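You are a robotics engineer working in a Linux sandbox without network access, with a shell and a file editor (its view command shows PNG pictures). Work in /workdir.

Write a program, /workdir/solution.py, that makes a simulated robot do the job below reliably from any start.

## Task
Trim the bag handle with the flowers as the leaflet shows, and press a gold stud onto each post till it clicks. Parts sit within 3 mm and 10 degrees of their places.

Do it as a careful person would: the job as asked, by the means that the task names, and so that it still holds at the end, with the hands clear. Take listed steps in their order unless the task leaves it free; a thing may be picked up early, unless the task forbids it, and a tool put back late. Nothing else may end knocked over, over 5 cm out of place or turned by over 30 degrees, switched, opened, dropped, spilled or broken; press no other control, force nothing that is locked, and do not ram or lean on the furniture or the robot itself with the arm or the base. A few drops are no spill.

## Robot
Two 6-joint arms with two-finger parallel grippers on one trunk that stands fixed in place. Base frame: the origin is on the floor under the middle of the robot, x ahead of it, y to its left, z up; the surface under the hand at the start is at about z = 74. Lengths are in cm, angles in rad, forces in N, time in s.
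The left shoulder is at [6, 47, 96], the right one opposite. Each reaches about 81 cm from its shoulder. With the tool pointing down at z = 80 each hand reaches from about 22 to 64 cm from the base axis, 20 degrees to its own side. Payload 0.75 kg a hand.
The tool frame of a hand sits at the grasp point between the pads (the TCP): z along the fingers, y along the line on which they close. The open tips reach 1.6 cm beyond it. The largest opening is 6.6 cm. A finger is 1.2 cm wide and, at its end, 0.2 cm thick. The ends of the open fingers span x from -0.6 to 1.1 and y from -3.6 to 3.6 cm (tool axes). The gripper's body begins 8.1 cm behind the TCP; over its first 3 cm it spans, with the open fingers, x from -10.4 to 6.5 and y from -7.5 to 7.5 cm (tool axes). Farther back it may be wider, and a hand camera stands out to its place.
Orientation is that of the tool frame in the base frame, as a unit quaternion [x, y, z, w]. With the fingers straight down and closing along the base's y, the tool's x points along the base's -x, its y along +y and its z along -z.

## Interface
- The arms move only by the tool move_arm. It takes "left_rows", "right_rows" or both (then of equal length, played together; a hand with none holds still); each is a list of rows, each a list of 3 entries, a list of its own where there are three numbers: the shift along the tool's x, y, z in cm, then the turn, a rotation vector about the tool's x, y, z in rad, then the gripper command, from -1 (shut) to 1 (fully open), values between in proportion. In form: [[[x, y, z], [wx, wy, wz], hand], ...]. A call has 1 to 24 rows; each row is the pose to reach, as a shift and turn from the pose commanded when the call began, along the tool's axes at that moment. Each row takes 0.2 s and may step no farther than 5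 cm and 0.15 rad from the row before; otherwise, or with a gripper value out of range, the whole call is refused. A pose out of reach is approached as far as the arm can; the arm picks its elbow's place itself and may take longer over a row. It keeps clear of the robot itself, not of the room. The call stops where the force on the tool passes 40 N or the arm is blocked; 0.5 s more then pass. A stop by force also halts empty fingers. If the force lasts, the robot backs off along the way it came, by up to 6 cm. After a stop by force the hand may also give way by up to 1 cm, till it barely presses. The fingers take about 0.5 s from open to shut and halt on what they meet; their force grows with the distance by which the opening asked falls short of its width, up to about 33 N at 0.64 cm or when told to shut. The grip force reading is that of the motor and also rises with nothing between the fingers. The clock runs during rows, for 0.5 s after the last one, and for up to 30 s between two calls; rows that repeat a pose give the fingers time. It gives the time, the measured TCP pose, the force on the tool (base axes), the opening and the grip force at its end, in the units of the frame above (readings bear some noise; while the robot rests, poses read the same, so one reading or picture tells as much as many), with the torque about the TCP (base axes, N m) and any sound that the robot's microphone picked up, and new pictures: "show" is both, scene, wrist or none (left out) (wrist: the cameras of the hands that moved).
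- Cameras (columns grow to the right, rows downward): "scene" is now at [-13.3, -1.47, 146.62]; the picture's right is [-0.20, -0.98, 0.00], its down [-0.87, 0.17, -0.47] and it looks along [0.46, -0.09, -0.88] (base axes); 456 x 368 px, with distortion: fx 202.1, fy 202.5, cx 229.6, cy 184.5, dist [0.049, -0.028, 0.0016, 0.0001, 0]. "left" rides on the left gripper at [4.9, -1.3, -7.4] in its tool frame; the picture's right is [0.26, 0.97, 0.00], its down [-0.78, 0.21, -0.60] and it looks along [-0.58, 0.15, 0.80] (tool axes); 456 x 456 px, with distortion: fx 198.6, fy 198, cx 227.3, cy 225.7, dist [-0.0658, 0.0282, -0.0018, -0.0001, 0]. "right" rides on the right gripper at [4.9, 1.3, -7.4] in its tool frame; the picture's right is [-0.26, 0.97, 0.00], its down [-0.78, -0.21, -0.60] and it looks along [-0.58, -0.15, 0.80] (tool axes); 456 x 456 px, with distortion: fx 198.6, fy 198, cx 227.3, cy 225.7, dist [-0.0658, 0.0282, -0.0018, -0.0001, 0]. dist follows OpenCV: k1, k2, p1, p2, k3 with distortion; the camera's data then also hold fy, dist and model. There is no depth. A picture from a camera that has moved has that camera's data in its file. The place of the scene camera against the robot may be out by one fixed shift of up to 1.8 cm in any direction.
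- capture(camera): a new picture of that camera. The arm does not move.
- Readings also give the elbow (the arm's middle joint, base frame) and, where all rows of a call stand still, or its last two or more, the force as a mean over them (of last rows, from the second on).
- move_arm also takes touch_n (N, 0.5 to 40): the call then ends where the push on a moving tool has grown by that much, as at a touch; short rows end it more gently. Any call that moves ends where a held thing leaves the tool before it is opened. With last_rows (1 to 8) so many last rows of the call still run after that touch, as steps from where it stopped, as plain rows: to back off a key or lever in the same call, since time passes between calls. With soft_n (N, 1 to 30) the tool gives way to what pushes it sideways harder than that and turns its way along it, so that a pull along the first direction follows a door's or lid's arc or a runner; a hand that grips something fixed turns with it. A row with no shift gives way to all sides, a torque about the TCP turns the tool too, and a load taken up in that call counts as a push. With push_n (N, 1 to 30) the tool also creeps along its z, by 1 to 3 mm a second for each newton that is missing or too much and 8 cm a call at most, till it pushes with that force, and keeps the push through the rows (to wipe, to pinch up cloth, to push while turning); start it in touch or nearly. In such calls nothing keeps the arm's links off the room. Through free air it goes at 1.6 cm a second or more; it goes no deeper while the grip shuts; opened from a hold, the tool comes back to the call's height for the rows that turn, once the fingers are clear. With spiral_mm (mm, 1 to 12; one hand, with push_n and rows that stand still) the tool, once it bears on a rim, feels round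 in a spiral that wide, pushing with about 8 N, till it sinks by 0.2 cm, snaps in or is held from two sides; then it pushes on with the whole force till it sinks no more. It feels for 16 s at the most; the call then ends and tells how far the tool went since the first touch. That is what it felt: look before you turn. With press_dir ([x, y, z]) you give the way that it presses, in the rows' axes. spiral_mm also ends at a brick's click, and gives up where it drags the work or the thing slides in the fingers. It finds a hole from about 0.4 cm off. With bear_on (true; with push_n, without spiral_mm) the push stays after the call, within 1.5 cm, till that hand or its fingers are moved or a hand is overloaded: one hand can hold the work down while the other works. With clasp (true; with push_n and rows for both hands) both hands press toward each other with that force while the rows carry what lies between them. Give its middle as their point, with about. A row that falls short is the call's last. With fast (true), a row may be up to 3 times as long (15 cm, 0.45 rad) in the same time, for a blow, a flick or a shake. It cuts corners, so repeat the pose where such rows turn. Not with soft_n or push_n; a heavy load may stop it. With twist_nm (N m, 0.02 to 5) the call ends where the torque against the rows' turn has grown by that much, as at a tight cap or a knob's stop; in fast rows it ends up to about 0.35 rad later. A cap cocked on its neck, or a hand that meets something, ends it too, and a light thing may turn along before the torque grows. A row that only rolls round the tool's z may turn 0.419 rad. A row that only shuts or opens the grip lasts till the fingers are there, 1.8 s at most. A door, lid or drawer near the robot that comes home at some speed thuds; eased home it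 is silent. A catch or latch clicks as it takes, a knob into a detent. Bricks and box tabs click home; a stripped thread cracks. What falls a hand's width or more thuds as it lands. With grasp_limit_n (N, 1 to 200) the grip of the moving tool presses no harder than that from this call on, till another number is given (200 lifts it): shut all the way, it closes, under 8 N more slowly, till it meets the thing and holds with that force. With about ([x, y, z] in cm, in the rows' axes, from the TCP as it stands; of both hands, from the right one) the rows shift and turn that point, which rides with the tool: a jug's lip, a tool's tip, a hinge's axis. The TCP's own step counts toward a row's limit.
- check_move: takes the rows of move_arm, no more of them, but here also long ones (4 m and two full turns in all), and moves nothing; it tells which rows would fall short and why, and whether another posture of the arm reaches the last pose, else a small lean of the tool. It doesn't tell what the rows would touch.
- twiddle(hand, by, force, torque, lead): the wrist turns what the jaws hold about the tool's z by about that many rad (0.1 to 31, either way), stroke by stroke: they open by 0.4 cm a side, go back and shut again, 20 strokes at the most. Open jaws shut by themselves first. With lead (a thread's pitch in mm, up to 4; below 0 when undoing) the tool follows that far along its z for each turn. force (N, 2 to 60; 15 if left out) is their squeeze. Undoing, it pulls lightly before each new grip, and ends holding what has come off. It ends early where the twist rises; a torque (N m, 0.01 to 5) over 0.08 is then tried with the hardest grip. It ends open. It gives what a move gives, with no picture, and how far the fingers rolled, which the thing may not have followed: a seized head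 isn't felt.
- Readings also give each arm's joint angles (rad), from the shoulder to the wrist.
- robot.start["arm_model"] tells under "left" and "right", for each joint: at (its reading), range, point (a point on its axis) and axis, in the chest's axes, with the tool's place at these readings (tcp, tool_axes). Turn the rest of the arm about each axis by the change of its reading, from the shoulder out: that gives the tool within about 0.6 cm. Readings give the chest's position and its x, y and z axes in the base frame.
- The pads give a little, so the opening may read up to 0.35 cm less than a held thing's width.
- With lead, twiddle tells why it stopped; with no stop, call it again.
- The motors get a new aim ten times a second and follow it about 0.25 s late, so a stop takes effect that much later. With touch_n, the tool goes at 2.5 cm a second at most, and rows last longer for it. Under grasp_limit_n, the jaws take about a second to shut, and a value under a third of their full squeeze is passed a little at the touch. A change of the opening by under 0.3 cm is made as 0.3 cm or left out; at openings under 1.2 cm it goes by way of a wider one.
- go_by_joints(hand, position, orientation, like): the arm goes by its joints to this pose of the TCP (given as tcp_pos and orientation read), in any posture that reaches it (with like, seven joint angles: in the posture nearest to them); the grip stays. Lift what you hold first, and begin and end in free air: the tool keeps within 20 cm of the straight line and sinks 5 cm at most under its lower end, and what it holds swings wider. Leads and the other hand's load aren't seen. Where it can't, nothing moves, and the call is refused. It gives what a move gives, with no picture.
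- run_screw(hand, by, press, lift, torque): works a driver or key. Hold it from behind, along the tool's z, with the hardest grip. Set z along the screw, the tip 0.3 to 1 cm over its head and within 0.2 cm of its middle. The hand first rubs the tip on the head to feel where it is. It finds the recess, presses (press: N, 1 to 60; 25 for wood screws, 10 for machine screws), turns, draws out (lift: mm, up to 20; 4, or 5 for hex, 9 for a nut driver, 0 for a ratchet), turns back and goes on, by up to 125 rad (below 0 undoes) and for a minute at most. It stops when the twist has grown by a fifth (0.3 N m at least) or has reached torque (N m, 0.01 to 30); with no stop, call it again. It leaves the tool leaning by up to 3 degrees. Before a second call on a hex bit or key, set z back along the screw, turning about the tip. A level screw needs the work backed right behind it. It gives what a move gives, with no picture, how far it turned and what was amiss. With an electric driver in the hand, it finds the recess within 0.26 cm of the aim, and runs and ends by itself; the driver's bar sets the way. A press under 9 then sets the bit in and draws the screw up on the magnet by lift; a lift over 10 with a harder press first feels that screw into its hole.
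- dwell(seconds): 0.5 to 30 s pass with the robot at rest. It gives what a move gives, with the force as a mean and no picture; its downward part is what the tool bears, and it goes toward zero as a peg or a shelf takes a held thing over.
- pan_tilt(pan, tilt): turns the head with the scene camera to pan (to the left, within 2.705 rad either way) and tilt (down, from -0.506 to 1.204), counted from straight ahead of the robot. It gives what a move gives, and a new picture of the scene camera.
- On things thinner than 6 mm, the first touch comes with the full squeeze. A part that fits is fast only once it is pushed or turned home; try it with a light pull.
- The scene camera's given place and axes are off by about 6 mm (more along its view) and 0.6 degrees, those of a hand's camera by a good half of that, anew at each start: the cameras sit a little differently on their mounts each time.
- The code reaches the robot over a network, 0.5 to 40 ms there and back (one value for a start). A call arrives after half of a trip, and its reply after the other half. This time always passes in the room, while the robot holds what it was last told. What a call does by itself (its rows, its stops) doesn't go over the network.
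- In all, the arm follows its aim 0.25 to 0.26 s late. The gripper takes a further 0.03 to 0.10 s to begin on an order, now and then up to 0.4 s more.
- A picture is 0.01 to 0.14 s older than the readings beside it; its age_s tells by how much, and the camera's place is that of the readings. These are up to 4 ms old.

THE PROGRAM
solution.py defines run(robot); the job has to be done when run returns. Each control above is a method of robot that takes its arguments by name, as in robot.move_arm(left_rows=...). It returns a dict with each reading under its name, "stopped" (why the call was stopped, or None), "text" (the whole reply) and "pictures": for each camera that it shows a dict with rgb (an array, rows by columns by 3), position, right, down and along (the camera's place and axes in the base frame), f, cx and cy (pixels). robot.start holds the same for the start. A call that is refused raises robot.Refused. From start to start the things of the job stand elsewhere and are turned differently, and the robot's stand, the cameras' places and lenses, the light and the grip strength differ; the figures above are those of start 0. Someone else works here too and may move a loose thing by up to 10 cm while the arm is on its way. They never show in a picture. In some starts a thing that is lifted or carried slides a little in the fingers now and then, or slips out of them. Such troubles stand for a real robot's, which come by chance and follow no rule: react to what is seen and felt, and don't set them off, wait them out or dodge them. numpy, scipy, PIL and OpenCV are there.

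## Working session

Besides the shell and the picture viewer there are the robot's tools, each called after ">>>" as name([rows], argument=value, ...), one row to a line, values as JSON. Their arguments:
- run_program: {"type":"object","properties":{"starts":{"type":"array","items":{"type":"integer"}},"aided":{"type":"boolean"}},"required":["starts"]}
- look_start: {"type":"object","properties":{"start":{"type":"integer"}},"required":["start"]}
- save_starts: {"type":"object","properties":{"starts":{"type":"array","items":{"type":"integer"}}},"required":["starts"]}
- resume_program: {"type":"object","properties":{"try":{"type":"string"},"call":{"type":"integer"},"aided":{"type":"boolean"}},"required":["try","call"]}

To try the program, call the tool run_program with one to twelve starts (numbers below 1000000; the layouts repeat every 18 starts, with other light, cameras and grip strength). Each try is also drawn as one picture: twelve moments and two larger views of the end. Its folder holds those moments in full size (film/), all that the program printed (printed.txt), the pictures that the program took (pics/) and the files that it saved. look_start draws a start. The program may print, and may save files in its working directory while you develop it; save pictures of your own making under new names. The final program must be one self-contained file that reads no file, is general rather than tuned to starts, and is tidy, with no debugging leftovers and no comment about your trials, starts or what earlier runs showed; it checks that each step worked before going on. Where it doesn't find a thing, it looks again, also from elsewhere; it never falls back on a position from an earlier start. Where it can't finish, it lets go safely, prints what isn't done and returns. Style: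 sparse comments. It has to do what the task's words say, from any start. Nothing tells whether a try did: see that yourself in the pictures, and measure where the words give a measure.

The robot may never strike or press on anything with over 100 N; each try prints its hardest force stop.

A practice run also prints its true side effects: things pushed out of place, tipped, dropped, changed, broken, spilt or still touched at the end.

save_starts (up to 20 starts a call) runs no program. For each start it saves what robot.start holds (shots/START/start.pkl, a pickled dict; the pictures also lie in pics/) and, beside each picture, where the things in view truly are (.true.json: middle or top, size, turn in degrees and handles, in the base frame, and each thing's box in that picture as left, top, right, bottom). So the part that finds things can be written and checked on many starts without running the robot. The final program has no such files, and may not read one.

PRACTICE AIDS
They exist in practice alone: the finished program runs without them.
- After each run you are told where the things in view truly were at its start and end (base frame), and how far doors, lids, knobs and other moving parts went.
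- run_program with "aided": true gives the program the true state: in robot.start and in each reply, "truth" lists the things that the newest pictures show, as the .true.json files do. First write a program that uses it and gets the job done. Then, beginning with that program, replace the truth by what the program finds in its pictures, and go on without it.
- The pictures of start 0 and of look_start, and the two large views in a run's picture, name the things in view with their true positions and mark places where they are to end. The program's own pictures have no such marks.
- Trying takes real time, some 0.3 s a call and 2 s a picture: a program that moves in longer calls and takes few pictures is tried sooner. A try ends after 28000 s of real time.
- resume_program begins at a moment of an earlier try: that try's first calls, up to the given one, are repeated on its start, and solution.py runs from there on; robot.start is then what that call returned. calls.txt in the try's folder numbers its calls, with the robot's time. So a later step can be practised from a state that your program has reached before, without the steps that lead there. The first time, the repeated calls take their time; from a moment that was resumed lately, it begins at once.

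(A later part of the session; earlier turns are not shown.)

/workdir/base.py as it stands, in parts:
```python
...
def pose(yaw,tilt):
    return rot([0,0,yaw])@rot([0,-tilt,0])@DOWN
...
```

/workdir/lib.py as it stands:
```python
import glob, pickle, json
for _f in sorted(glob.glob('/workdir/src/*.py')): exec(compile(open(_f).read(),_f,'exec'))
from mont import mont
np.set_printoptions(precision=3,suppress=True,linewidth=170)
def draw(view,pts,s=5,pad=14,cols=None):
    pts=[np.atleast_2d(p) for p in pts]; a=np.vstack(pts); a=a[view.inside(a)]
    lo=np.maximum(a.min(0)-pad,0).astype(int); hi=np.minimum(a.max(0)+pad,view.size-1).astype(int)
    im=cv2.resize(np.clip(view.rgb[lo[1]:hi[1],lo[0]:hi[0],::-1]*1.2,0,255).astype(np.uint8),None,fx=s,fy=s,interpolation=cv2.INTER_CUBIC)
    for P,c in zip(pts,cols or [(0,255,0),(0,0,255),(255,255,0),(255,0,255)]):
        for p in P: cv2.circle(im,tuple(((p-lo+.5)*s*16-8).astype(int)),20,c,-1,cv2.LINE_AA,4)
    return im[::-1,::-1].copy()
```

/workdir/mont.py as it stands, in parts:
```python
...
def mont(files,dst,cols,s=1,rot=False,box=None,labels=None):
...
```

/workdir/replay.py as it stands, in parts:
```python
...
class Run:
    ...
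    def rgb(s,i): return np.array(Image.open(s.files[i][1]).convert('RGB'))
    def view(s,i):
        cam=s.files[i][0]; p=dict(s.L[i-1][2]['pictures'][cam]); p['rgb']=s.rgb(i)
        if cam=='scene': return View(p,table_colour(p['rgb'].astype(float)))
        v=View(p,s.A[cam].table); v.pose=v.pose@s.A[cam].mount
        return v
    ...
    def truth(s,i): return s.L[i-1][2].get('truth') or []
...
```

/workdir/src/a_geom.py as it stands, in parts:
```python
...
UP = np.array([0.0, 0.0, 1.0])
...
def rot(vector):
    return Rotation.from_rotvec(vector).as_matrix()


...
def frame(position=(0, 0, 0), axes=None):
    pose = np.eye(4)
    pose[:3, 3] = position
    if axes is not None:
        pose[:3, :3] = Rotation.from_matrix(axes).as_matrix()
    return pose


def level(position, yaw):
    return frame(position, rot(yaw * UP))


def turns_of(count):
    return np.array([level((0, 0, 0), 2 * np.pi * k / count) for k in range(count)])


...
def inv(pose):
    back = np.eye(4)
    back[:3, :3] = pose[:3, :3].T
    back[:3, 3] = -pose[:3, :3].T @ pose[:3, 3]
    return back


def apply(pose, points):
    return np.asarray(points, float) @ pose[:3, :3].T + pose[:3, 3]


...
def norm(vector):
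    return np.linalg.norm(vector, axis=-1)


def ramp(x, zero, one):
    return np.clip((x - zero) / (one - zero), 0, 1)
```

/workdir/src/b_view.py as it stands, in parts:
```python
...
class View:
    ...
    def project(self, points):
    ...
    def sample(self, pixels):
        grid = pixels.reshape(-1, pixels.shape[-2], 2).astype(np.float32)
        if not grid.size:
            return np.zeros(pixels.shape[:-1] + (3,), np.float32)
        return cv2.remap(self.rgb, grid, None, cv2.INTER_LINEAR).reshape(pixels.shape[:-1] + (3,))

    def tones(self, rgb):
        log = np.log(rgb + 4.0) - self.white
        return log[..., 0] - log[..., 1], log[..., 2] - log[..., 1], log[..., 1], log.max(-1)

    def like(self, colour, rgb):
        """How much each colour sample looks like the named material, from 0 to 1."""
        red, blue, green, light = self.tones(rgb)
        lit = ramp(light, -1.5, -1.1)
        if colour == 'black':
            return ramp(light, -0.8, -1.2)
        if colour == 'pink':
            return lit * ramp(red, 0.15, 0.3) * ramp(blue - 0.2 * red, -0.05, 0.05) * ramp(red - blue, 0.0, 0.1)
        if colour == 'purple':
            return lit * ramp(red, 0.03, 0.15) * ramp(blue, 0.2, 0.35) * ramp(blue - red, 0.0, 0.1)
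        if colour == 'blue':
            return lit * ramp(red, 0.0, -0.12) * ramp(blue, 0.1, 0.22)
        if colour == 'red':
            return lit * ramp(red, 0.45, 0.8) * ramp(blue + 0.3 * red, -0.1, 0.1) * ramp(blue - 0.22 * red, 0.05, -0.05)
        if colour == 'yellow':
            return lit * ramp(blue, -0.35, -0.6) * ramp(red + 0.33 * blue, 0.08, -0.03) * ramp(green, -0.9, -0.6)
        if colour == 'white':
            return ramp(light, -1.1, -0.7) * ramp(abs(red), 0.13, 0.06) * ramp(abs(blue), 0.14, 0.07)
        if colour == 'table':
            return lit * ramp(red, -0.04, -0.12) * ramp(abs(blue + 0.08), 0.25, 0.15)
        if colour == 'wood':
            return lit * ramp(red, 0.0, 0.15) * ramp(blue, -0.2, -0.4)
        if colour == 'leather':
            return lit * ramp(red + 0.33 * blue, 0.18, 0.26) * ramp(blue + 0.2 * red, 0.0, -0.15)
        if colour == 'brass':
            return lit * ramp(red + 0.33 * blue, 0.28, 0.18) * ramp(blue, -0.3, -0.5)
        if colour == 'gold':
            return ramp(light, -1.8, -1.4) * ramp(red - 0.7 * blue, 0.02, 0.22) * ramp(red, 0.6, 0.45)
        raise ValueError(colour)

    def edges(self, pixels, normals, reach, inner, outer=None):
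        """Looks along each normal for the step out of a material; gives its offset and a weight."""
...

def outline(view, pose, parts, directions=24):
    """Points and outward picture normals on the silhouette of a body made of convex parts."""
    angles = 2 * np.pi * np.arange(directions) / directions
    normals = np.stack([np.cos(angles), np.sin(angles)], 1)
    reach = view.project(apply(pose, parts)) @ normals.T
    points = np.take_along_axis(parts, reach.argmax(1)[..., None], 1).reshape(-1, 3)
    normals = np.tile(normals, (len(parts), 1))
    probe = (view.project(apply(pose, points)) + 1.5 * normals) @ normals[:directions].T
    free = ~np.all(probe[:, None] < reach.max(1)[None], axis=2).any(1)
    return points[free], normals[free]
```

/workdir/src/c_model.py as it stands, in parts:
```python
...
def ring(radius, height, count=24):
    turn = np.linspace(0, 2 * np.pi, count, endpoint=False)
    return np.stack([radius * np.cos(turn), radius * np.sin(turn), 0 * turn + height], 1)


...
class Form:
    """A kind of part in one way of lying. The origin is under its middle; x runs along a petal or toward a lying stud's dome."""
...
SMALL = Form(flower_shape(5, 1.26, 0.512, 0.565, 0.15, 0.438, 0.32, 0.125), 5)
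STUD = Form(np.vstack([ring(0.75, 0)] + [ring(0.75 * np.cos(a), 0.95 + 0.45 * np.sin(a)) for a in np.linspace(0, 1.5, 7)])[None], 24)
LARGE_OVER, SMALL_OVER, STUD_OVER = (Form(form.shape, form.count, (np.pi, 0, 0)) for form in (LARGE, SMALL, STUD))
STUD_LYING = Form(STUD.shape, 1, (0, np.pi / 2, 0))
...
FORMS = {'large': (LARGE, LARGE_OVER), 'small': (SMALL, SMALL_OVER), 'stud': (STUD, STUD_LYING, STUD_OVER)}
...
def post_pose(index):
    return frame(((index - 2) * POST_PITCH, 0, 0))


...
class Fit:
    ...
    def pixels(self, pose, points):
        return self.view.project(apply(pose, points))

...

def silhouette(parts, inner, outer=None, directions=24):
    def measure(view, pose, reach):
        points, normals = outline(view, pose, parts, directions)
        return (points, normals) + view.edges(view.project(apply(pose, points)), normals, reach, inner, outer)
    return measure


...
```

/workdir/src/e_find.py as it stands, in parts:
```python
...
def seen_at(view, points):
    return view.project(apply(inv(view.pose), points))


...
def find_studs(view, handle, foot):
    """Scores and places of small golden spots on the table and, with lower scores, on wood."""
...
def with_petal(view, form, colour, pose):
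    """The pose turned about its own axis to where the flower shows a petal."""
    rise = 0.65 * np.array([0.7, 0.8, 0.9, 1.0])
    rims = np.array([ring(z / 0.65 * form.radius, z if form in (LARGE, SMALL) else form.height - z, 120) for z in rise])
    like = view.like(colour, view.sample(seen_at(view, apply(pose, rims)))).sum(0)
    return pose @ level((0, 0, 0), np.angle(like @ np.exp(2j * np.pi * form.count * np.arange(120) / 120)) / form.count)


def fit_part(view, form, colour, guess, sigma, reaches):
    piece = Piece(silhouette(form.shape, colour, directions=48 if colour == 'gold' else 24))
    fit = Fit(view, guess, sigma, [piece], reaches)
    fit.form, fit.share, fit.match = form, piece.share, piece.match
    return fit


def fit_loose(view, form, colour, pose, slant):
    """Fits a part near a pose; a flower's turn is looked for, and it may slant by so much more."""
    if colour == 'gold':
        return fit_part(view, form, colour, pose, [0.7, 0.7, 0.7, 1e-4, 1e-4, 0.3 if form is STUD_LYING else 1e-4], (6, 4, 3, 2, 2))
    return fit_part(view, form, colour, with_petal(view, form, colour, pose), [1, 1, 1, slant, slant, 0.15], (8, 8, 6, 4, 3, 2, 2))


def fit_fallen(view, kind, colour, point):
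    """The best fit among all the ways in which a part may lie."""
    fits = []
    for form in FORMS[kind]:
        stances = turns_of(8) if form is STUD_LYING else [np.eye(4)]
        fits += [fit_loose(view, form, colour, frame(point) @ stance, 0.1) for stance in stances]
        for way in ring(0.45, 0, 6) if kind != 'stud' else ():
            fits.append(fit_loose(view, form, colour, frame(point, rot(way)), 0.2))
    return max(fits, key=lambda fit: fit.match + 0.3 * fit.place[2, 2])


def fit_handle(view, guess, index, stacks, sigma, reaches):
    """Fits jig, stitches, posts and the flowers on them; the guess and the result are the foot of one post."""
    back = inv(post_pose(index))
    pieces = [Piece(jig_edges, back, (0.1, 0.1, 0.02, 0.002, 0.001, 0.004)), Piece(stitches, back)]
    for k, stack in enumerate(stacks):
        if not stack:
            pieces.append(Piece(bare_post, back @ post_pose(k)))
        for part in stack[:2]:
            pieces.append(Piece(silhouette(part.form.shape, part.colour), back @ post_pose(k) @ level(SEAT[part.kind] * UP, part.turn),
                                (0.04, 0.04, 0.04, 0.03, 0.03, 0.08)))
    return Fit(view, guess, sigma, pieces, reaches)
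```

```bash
        arm.move(post @ level(0.1 * UP, -part.turn) @ inv(post) @ arm.pose, shift=0.1, free=False)
        arm.fingers(min(max(arm.opening, grip.holds.width) + 0.7, OPEN))

    def recover(self):
        """Gets clear after a snag; keeps a part that is still held."""
        try:
            if self.grip is not None and not self.is_held():
                self.grip.part.lost = True
                self.let_go(1.0)
            for arm in self.arms:
                arm.rise()
        except Snag:
            pass

    def mount(self, part, index):
        forces = iter(FORCES + FORCES[-1:] * 30)
        for _ in range(30):
            try:
                if self.grip is None:
                    if part.is_near(self.fixtures[index], 2.5) if part.pose is not None else False:
                        view = self.watch(index)
                        if self.is_on_post(view, part, index):
                            part.lost = False
                            if part.kind != 'stud' or self.is_pressed(view.arm, index, next(forces)):
                                part.seated = True
                                self.stacks[index].append(part)
                                return
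                            continue
                        part.lost = True
                    self.take(part, index)
                if self.grip.seat is None:
                    self.lay_down()
                else:
                    self.thread(index)
            except Snag:
                self.recover()
        raise Trouble('%s would not go onto post %d' % (part, index + 1))

    def true_up(self, index, limit):
        """Looks at the flowers on a post, and straightens those that are turned by more than the limit."""
        for attempt in range(8):
            try:
                view = self.watch(index, 8 + attempt)
                seen = [self.is_on_post(view, part, index) for part in self.stacks[index][:2]]
                askew = [part for part in self.stacks[index][:2] if abs(part.turn) > np.radians(limit)]
                if not all(seen):
                    raise Snag('a flower is not seen on its post')
                if not askew:
                    return True
                self.straighten(askew[0], index)
            except Snag:
                self.recover()
        return False

    def next_stud(self):
        """A loose stud and an open post that suit each other."""
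        studs = [part for part in self.studs if not part.seated]
        posts = [index for index, stack in enumerate(self.stacks) if len(stack) < 3]
        if not studs:
            self.studs.append(Part('stud', 'gold'))
            return self.studs[-1], posts[0]
        strains = np.array([[self.onward(part, part.pose, index, self.arms, self.others(part)).strain
                             for index in posts] for part in studs])
        rows, columns = linear_sum_assignment(np.minimum(strains, 1.3) ** 2)
        row, column = min(zip(rows, columns), key=lambda pair: posts[pair[1]])
        return studs[row], posts[column]

    def work(self):
        self.survey()
        for layer in (self.flowers[:5], self.flowers[5:]):
            for index, part in enumerate(layer):
                self.mount(part, index)
            for index in range(5)[::-1]:
                self.true_up(index, 4.5)
        for _ in self.stacks:
            self.mount(*self.next_stud())
        for index in range(5)[::-1]:
            if not self.true_up(index, 7):
                print('Not done: the flowers on post %d are not straight.' % (index + 1))

    def finish(self):
        """Puts down what is still held and takes the hands clear."""
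        for _ in range(3):
            try:
                if self.grip is not None:
                    self.lay_down()
                self.use(None)
                return
            except Snag:
                self.recover()


def run(robot):
    job = Job(robot)
    try:
        job.work()
    except (Trouble, Snag) as trouble:
        studs = 5 - sum(part.seated for part in job.studs)
        print('Stopped: %s. Not done: %s.' % (trouble, ', '.join([str(part) for part in job.flowers if not part.seated] + ['%d studs' % studs])))
    job.finish()
E
cat > t_fall.py <<'E'
import sys,re,time
from replay import *
NM={v:k for k,v in list(globals().items()) if isinstance(v,Form)}
kind=sys.argv[1]; ims=[];lab=[]
for run in sys.argv[2:]:
    R=Run(run)
    for l in open(R.dir+'/printed.txt'):
        m=re.match(r'DROP (\d+) (\w+) (\w+) from \[.*\] \[(.*)\] (\d+)',l)
        if not m or (m.group(2)=='stud')!=(kind=='stud'): continue
        n=int(m.group(1)); c=np.array([float(x) for x in m.group(4).split(',')])
        if c[2]>78: continue
        out=[]
        for i in [i for i in sorted(R.files) if i>=n][:3]:
            if R.files[i][0]=='scene' or i>n+5: continue
            v=R.view(i); h=[t for t in R.st['truth']]
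            f=find_studs(v,frame((90,0,75)),74.5) if kind=='stud' else find_flowers(v,FORMS[m.group(2)][0].radius,m.group(3),74.5)
            f=sorted([(norm((p-c)[:2]),k,s,p) for k,(s,p) in enumerate(f)],key=lambda x:x[0])
            if not f or f[0][0]>2.5: out.append('none'); continue
            _,k,s,p=f[0]
            fits=[]; _fl=fit_loose
            def fl(*a):
                r=_fl(*a); fits.append(r); return r
            fit_loose=fl; b=fit_fallen(v,m.group(2),m.group(3),p); fit_loose=_fl
            sec=max(x.match for x in fits if x.form is not b.form or (b.form is STUD_LYING and x.place[:3,0]@b.place[:3,0]<.8))
            ray=c-v.pose[:3,3]
            out.append('#%d %.2f o%d %s %.2f/%.2f %s%d'%(k,s,np.degrees(np.arccos(-ray[2]/norm(ray))),NM[b.form][-4:],b.match,sec,*(('y',np.degrees(yaw_of(b.place))) if kind=='stud' else ('t',np.degrees(np.arccos(b.place[2,2]))))))
            if i>n+1: last=overlay(b,5)
        t=[t for t in R.truth(i) if norm(np.array(t['centre'])-c)<.5]
        print(run[9:],n,'t'+m.group(5),'y%d'%t[0]['yaw'] if t and m.group(5)=='90' else '',' | '.join(out))
E
time python3 t_fall.py stud 022_start{0,1,6,10,13,14}; python3 t_fall.py fl 022_start{0,1,13}
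```

```text
Traceback (most recent call last):
  File "/workdir/t_fall.py", line 24, in <module>
    sec=max(x.match for x in fits if x.form is not b.form or (b.form is STUD_LYING and x.place[:3,0]@b.place[:3,0]<.8))
ValueError: max() iterable argument is empty

real	0m1.477s
user	0m1.195s
sys	0m0.242s
Traceback (most recent call last):
  File "/workdir/t_fall.py", line 24, in <module>
    sec=max(x.match for x in fits if x.form is not b.form or (b.form is STUD_LYING and x.place[:3,0]@b.place[:3,0]<.8))
ValueError: max() iterable argument is empty
```

```bash
cd /workdir && sed -i 's/^from replay import \*/from replay import *\nimport lib/; s/fit_loose=fl; b=/lib.fit_loose=fl; b=/; s/; fit_loose=_fl/; lib.fit_loose=_fl/' t_fall.py && time python3 t_fall.py stud 022_start{0,1,6,10,13,14}; python3 t_fall.py fl 022_start{0,1,13}
```

```text
0 248 t0  #4 0.83 o15 STUD 0.76/0.74 y0 | #2 0.88 o21 OVER 0.85/0.84 y0 | #0 0.94 o27 STUD 0.74/0.69 y0
0 263 t90 y121 #0 0.85 o19 YING 0.68/0.56 y38 | #2 0.79 o43 YING 0.79/0.74 y32 | #0 0.79 o36 YING 0.66/0.65 y42
0 280 t0  #3 0.64 o38 YING 0.82/0.72 y133 | #1 0.64 o31 YING 0.76/0.67 y-125 | #1 0.69 o49 YING 0.73/0.64 y-164
0 303 t0  #1 0.80 o37 STUD 0.80/0.78 y0 | #2 0.76 o44 STUD 0.80/0.75 y0 | #0 0.81 o25 OVER 0.77/0.76 y0
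1 265 t133  #9 0.26 o32 YING 0.68/0.65 y3 | #6 0.24 o33 YING 0.65/0.57 y15 | #10 0.23 o39 YING 0.40/0.27 y136
1 280 t90 y124 #0 0.88 o35 YING 0.74/0.56 y-141 | #0 0.88 o33 YING 0.87/0.69 y-145 | #0 0.94 o38 YING 0.83/0.63 y-145
1 299 t0  #1 0.80 o16 STUD 0.88/0.85 y0 | #0 0.84 o21 STUD 0.86/0.84 y0 | #1 0.87 o27 OVER 0.81/0.78 y0
1 318 t90 y-36 #2 0.77 o26 YING 0.81/0.68 y-123 | #2 0.82 o32 YING 0.86/0.59 y-125 | #0 0.90 o38 YING 0.87/0.55 y-123
6 218 t0  #7 0.34 o17 OVER 0.75/0.73 y0 | #4 0.40 o22 OVER 0.91/0.89 y0 | #4 0.44 o27 OVER 0.86/0.85 y0
6 234 t0  #1 0.88 o26 STUD 0.91/0.89 y0 | #11 0.28 o33 STUD 0.88/0.80 y0 | #5 0.34 o39 YING 0.31/0.28 y49
6 249 t90 y-75 #0 0.88 o22 YING 0.69/0.60 y11 | #1 0.88 o33 YING 0.77/0.68 y98 | #1 0.86 o38 YING 0.81/0.69 y9
6 265 t0  #0 0.90 o16 OVER 0.74/0.74 y0 | #0 0.91 o21 STUD 0.91/0.90 y0 | #0 0.96 o26 OVER 0.88/0.88 y0
6 284 t90 y15 #1 0.90 o28 YING 0.86/0.74 y-79 | #0 0.95 o34 YING 0.90/0.69 y-80 | #0 0.94 o40 YING 0.88/0.71 y-78
10 301 t0  #3 0.88 o28 STUD 0.91/0.86 y0 | #3 0.32 o33 STUD 0.91/0.66 y0 | #0 0.96 o39 STUD 0.82/0.77 y0
10 319 t0  #1 0.87 o28 STUD 0.86/0.85 y0 | #7 0.34 o32 STUD 0.86/0.81 y0 | #0 0.94 o38 STUD 0.83/0.77 y0
10 333 t90 y60 #0 0.99 o34 YING 0.79/0.62 y-31 | #0 0.97 o45 YING 0.76/0.73 y88 | #2 0.88 o51 YING 0.67/0.58 y-30
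10 348 t0  #3 0.67 o29 YING 0.83/0.81 y-147 | #2 0.76 o33 YING 0.81/0.79 y86 | #1 0.82 o40 YING 0.82/0.74 y-163
10 364 t90 y-135 #2 0.92 o28 YING 0.89/0.77 y-47 | #1 0.99 o33 YING 0.78/0.57 y-51 | #1 0.94 o39 YING 0.78/0.54 y-49
13 175 t2  none | #11 0.28 o20 YING 0.70/0.68 y-128 | #3 0.32 o26 YING 0.79/0.75 y-43
13 188 t0  #1 0.87 o15 STUD 0.82/0.79 y0 | #0 0.89 o19 YING 0.78/0.76 y60 | #0 0.95 o25 STUD 0.78/0.73 y0
13 219 t0  none | none | none
14 254 t0  #5 0.26 o14 YING 0.67/0.62 y-134 | #6 0.27 o19 STUD 0.83/0.80 y0 | #3 0.29 o25 STUD 0.92/0.89 y0
14 268 t90 y-6 #2 0.83 o21 YING 0.86/0.86 y87 | #0 0.98 o32 YING 0.89/0.79 y79 | #1 0.92 o26 YING 0.76/0.68 y89
14 285 t0  #1 0.86 o26 STUD 0.90/0.89 y0 | #0 0.92 o31 STUD 0.89/0.87 y0 | #0 0.92 o37 OVER 0.82/0.79 y0
14 300 t90 y-164 #0 0.90 o25 YING 0.89/0.70 y-79 | #2 0.89 o32 YING 0.89/0.72 y-81 | #1 0.92 o38 YING 0.79/0.56 y-79
14 313 t90 y6 #1 0.83 o27 YING 0.87/0.71 y92 | #10 0.24 o32 YING 0.62/0.50 y113 | #1 0.77 o38 YING 0.81/0.63 y88
0 201 t0  #2 0.42 o38 MALL 0.82/0.61 t4 | #1 0.68 o21 MALL 0.87/0.79 t1 | #2 0.49 o26 MALL 0.78/0.60 t1
0 216 t0  #0 0.87 o27 MALL 0.71/0.67 t0 | #0 0.85 o21 MALL 0.73/0.64 t4 | #0 0.84 o27 MALL 0.71/0.54 t4
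0 230 t1  #0 0.91 o23 MALL 0.75/0.71 t5 | #0 0.91 o32 MALL 0.74/0.57 t2 | #0 0.89 o38 MALL 0.55/0.37 t2
1 213 t180  #4 0.46 o39 OVER 0.83/0.66 t2 | #5 0.32 o21 OVER 0.88/0.70 t3 | #4 0.25 o27 OVER 0.75/0.56 t3
1 230 t6  #0 0.86 o24 MALL 0.83/0.81 t5 | #0 0.85 o21 MALL 0.84/0.78 t7 | #0 0.85 o27 MALL 0.79/0.62 t5
1 245 t0  #0 0.87 o16 MALL 0.87/0.84 t1 | #0 0.87 o21 MALL 0.86/0.80 t3 | #0 0.87 o27 MALL 0.92/0.67 t2
13 51 t0  #0 0.98 o7 OVER 0.82/0.82 t7 | #0 0.97 o19 ARGE 0.82/0.73 t3 | #0 0.96 o25 ARGE 0.75/0.53 t3
13 82 t0  none | none | none
13 98 t0  #0 0.92 o40 MALL 0.86/0.59 t4 | #0 0.83 o19 MALL 0.90/0.77 t3 | #1 0.79 o25 MALL 0.86/0.57 t2
13 115 t0  #0 0.86 o16 MALL 0.81/0.81 t7 | #0 0.80 o19 MALL 0.94/0.79 t3 | #0 0.81 o24 MALL 0.90/0.62 t2
13 129 t8  #2 0.68 o26 MALL 0.85/0.80 t3 | #1 0.52 o19 MALL 0.85/0.77 t2 | none
13 144 t9  #0 0.96 o37 MALL 0.85/0.64 t11 | #0 0.93 o44 MALL 0.80/0.53 t10 | #0 0.88 o36 MALL 0.86/0.56 t6
13 161 t0  #0 0.92 o13 MALL 0.74/0.73 t1 | #0 0.90 o21 MALL 0.79/0.70 t2 | #0 0.88 o28 MALL 0.76/0.55 t1
real	0m24.533s
user	0m22.144s
sys	0m2.560s
```

```bash
cd /workdir && cat > t_ov.py <<'E'
import sys
from replay import *
ims=[];lab=[]
for spec in sys.argv[1:]:
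    run,i,x,y,form,yaw=spec.split(','); R=Run(run); i=int(i); v=R.view(i)
    f=sorted(find_studs(v,frame((90,0,75)),74.3),key=lambda s:norm(s[1][:2]-(float(x),float(y))))[0]
    fit=fit_loose(v,eval(form),'gold',level(f[1],np.radians(float(yaw))),0)
    p=fit.pieces[0]; pts,n,fo,w=p.measure(v,fit.pose,2); px=fit.pixels(fit.pose,pts)
    ims.append(cv2.resize(draw(v,[px,(px+fo[:,None]*n)[w>.15]],s=8,pad=6,cols=[(255,0,0),(0,0,255)]),(330,330))); lab.append('%s %.2f z%.2f'%(i,fit.match,fit.place[2,3]))
mont(ims,'v/a.png',4,1,False,None,lab)
E
python3 t_ov.py 022_start0,250,31.1,-11,STUD,0 022_start0,283,49.7,1,STUD,0 022_start10,303,34,4.7,STUD,0 022_start10,350,50.8,-11.5,STUD,0 022_start6,267,31.4,5.9,STUD,0 022_start14,287,40.5,-1,STUD,0 022_start10,366,53.6,-7.7,STUD_LYING,-45 022_start14,302,49.7,-1.8,STUD_LYING,-75
```

```text
Traceback (most recent call last):
  File "/workdir/t_ov.py", line 5, in <module>
    run,i,x,y,form,yaw=spec.split(','); R=Run(run); i=int(i); v=R.view(i)
                                                                ~~~~~~^^^
  File "/workdir/replay.py", line 18, in view
    cam=s.files[i][0]; p=dict(s.L[i-1][2]['pictures'][cam]); p['rgb']=s.rgb(i)
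        ~~~~~~~^^^
KeyError: 283
```

View /workdir/v/a.png

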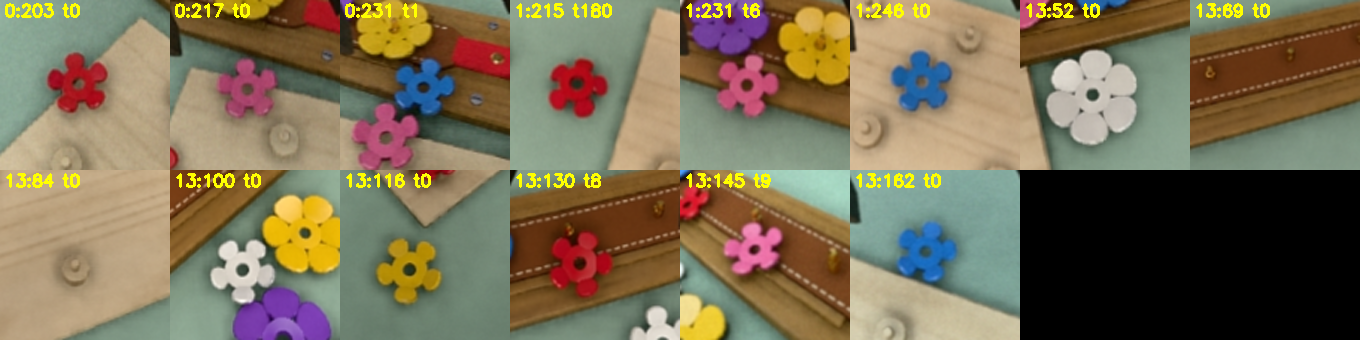

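```bash
cd /workdir && sed -i 's/i=int(i); v=/i=max(k for k in R.files if k<=int(i)); v=/' t_ov.py && python3 t_ov.py 022_start0,250,31.1,-11,STUD,0 022_start0,284,49.7,1,STUD,0 022_start10,303,34,4.7,STUD,0 022_start10,350,50.8,-11.5,STUD,0 022_start6,267,31.4,5.9,STUD,0 022_start14,287,40.5,-1,STUD,0 022_start10,366,53.6,-7.7,STUD_LYING,-45 022_start14,302,49.7,-1.8,STUD_LYING,-75
```

```text
(no output)
```

View /workdir/v/a.png

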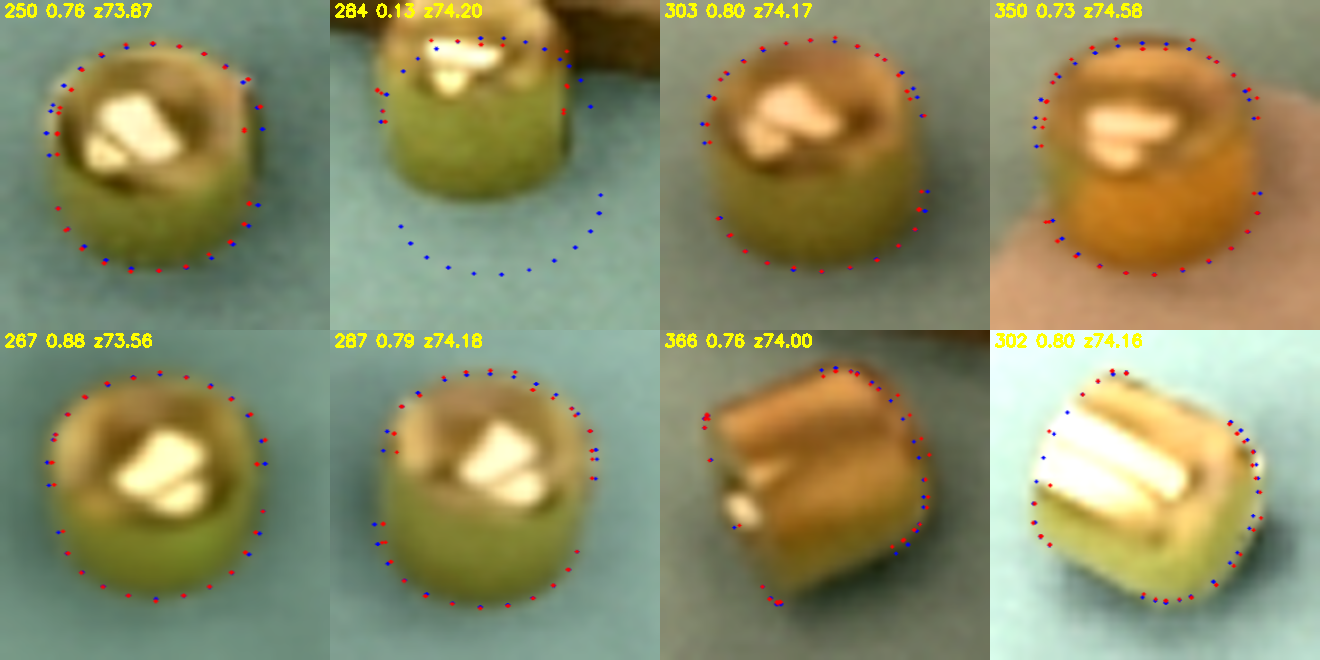

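```bash
cd /workdir && python3 - <<'E'
def sub(f,a,b):
    s=open(f).read(); assert s.count(a)==1,(f,a,s.count(a)); open(f,'w').write(s.replace(a,b))
a,b,c,d,e='src/a_geom.py src/b_view.py src/c_model.py src/d_arm.py src/e_find.py'.split()
sub(b,"ramp(red - 0.7 * blue, 0.02, 0.22) * ramp(red, 0.6, 0.45)","ramp(red - 0.7 * blue, -0.05, 0.1) * ramp(red, 0.9, 0.7)")
sub(b,"def outline(view, pose, parts, directions=24):","def outline(view, pose, parts, directions=24):")
open(b,'a').write('''

def even_outline(view, pose, parts, count=48):
    """The same for one convex part, spaced evenly along its straight sides too."""
    pixels = view.project(apply(pose, parts[0]))
    order = cv2.convexHull(pixels.astype(np.float32), returnPoints=False)[:, 0]
    order = np.r_[order, order[0]]
    steps = np.diff(pixels[order], axis=0)
    run = np.r_[0, np.cumsum(norm(steps) + 1e-9)]
    at = np.interp(np.linspace(0, run[-1], count, endpoint=False), run, np.arange(len(run)))
    points = np.stack([np.interp(at, np.arange(len(run)), axis) for axis in parts[0, order].T], 1)
    steps = steps[at.astype(int)]
    return points, steps[:, ::-1] * (1, -1) / (norm(steps)[:, None] + 1e-9)
''')
sub(c,"""def silhouette(parts, inner, outer=None, directions=24):
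    def measure(view, pose, reach):
        points, normals = outline(view, pose, parts, directions)
        return (points, normals) + view.edges(view.project(apply(pose, points)), normals, reach, inner, outer)
""","""def silhouette(parts, colour):
    def measure(view, pose, reach):
        points, normals = (outline if len(parts) > 1 else even_outline)(view, pose, parts)
        return (points, normals) + view.edges(view.project(apply(pose, points)), normals, reach, colour)
""")
sub(e,"silhouette(form.shape, colour, directions=48 if colour == 'gold' else 24)","silhouette(form.shape, colour)")
E
cat > t_dome.py <<'E'
import re,lib
from replay import *
data=[]
for run in '022_start0 022_start1 022_start6 022_start10 022_start14'.split():
    R=Run(run)
    for l in open(R.dir+'/printed.txt'):
        m=re.match(r'DROP (\d+) (\w+) (\w+) from \[.*\] \[(.*)\] (\d+)',l)
        if not m or m.group(2)!='stud' or m.group(5) not in('0','90'): continue
        n=int(m.group(1)); c=np.array([float(x) for x in m.group(4).split(',')])
        for i in [i for i in sorted(R.files) if n<i<=n+5][:2]:
            if R.files[i][0]=='scene': continue
            v=R.view(i); f=sorted(find_studs(v,frame((90,0,75)),c[2]-.7),key=lambda s:norm((s[1]-c)[:2])-2*s[0])[0]
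            t=[t for t in R.truth(i) if norm(np.array(t['centre'])-c)<.5]
            if m.group(5)=='0': data.append((v,0,frame(f[1])))
            elif t:
                g=max([fit_loose(v,STUD_LYING,'gold',level(f[1],np.radians(t[0]['yaw']+s)),0) for s in(90,-90)],key=lambda f:f.match); data.append((v,1,g.place))
    for k,(n,ty,vp,a,pl) in enumerate(R.F):
        if ty=='part' and a[0]=='stud' and a[3][0]==.3 and a[3][1]==.3 and k%3==0: data.append((R.view(n),0,pl))
print(len(data),sum(d[1] for d in data))
for hc,top,ex in[(.95,1.4,1),(1.05,1.4,1),(1.1,1.4,1),(1.15,1.4,1),(1.2,1.4,1),(1.1,1.45,1),(1.1,1.35,1),(1.0,1.35,1),(1.05,1.45,1),(.95,1.4,.8),(1.05,1.4,.8),(1.1,1.4,1.3)]:
    sh=np.vstack([ring(.75,0,32)]+[ring(.75*np.cos(a)**ex,hc+(top-hc)*np.sin(a)**ex,32) for a in np.linspace(0,1.5,7)])[None]
    F=[Form(sh,24),Form(sh,1,(0,np.pi/2,0))]
    r=np.array([[k,(f:=fit_part(v,F[k],'gold',g,[.7,.7,.7,1e-4,1e-4,.1*k+1e-4],(6,4,3,2,2))).match,f.share] for v,k,g in data])
    print(hc,top,ex,[np.round([r[r[:,0]==k,1].mean(),np.median(r[r[:,0]==k,1])],3) for k in(0,1)])
E
python3 t_dome.py
```

```text
75 20
0.95 1.4 1 [array([0.765, 0.786]), array([0.798, 0.815])]
1.05 1.4 1 [array([0.781, 0.785]), array([0.808, 0.813])]
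1.1 1.4 1 [array([0.784, 0.799]), array([0.799, 0.815])]
1.15 1.4 1 [array([0.787, 0.807]), array([0.79 , 0.797])]
1.2 1.4 1 [array([0.78 , 0.806]), array([0.777, 0.786])]
1.1 1.45 1 [array([0.793, 0.817]), array([0.815, 0.83 ])]
1.1 1.35 1 [array([0.775, 0.793]), array([0.774, 0.773])]
1.0 1.35 1 [array([0.758, 0.776]), array([0.767, 0.762])]
1.05 1.45 1 [array([0.797, 0.804]), array([0.823, 0.852])]
0.95 1.4 0.8 [array([0.791, 0.807]), array([0.823, 0.839])]
1.05 1.4 0.8 [array([0.796, 0.82 ]), array([0.805, 0.823])]
1.1 1.4 1.3 [array([0.765, 0.782]), array([0.775, 0.771])]
```

```bash
cd /workdir && python3 - <<'E'
def sub(f,a,b):
    s=open(f).read(); assert s.count(a)==1,(f,a,s.count(a)); open(f,'w').write(s.replace(a,b))
a,b,c,d,e,g='src/a_geom.py src/b_view.py src/c_model.py src/d_arm.py src/e_find.py src/g_job.py'.split()
sub(c,"[ring(0.75 * np.cos(a), 0.95 + 0.45 * np.sin(a)) for a in np.linspace(0, 1.5, 7)]","[ring(0.75 * np.cos(a), 1.05 + 0.38 * np.sin(a)) for a in np.linspace(0, 1.5, 7)]")
s=open(e).read()
i,j=s.index('def fit_loose'),s.index('def fit_handle')
s=s[:i]+'''def fit_loose(view, form, colour, pose, slant):
    """Fits a part near a pose; a flower's turn is looked for, and it may slant by so much more."""
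    if colour == 'gold':
        return fit_part(view, form, colour, pose, [0.7, 0.7, 0.7, 1e-4, 1e-4, 0.03 if form is STUD_LYING else 1e-4], (10, 6, 4, 3, 2, 2))
    return fit_part(view, form, colour, with_petal(view, form, colour, pose), [1, 1, 1, slant, slant, 0.15], (8, 8, 6, 4, 3, 2, 2))


def fits_fallen(view, kind, colour, point):
    """Fits for all the ways in which a part may lie."""
    fits = []
    for form in FORMS[kind]:
        stances = turns_of(16) if form is STUD_LYING else [np.eye(4)]
        fits += [fit_loose(view, form, colour, frame(point) @ stance, 0.1) for stance in stances]
        for way in ring(0.45, 0, 6) if kind != 'stud' else ():
            fits.append(fit_loose(view, form, colour, frame(point, rot(way)), 0.2))
    return fits


'''+s[j:]
open(e,'w').write(s)
E
cat > t_fp.py <<'E'
import re,lib
from replay import *
ims=[];lab=[];rows=[]
for run in '022_start0 022_start1 022_start6 022_start10 022_start13 022_start14'.split():
    R=Run(run); H=[f for f in R.F if f[1]=='handle'][0]; handle=H[4]@inv(post_pose(H[3][1]))
    for l in open(R.dir+'/printed.txt'):
        m=re.match(r'DROP (\d+) (\w+) (\w+) from \[.*\] \[(.*)\] (\d+)',l)
        if not m or m.group(2)!='stud': continue
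        n=int(m.group(1)); c=np.array([float(x) for x in m.group(4).split(',')])
        for i in [i for i in sorted(R.files) if n<=i<=n+5][1:2]:
            if R.files[i][0]=='scene': continue
            v=R.view(i); T=[t['centre'] for k in range(max(i-3,1),i+3) if k<len(R.L) for t in R.truth(k) if t['name']=='press stud']
            for s,p in find_studs(v,handle,74.5):
                if norm((p-c)[:2])>14: continue
                f=max([fit_loose(v,STUD,'gold',frame(p),0)]+[fit_loose(v,STUD_LYING,'gold',level(p,a),0) for a in(0,1.57,3.14,4.7)],key=lambda f:f.match)
                true=bool(T) and norm((np.array(T)-f.place[:3,3])[:,:2]).min()<1.6
                px=seen_at(v,apply(f.place,np.vstack([ring(r,.75,12) for r in(.1,.3,.5)])))
                lt=v.tones(v.sample(px))[3]
                rows.append((true,s,f.match,lt.std(),f.place[2,3]))
                if (not true and f.match>.45 and 72.5<f.place[2,3]<77.9) or (true and (s<.6 or f.match<.6)):
                    h=int(200*2.2/norm(p-v.pose[:3,3])); q=seen_at(v,p+.7*UP)
                    ims.append(cv2.resize(cv2.getRectSubPix(R.rgb(i)[...,::-1].copy(),(2*h,2*h),tuple(map(float,np.clip(q,0,455))))[::-1,::-1],(150,150),interpolation=cv2.INTER_CUBIC)); lab.append('%s%d %d %d'%('FT'[int(true)],100*s,100*f.match,100*lt.std()))
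r=np.array(rows); print((r[:,0]==1).sum(),(r[:,0]==0).sum(),len(ims)); print(np.percentile(r[r[:,0]==1][:,1:],[0,5,25,50],axis=0))
mont(ims[:45],'v/a.png',9,1,False,None,lab)
E
python3 t_fp.py
```

```text
86 89 60
[[ 0.214  0.336  0.069 73.324]
 [ 0.269  0.444  0.107 73.542]
 [ 0.385  0.642  0.175 73.81 ]
 [ 0.832  0.814  0.225 74.042]]
```

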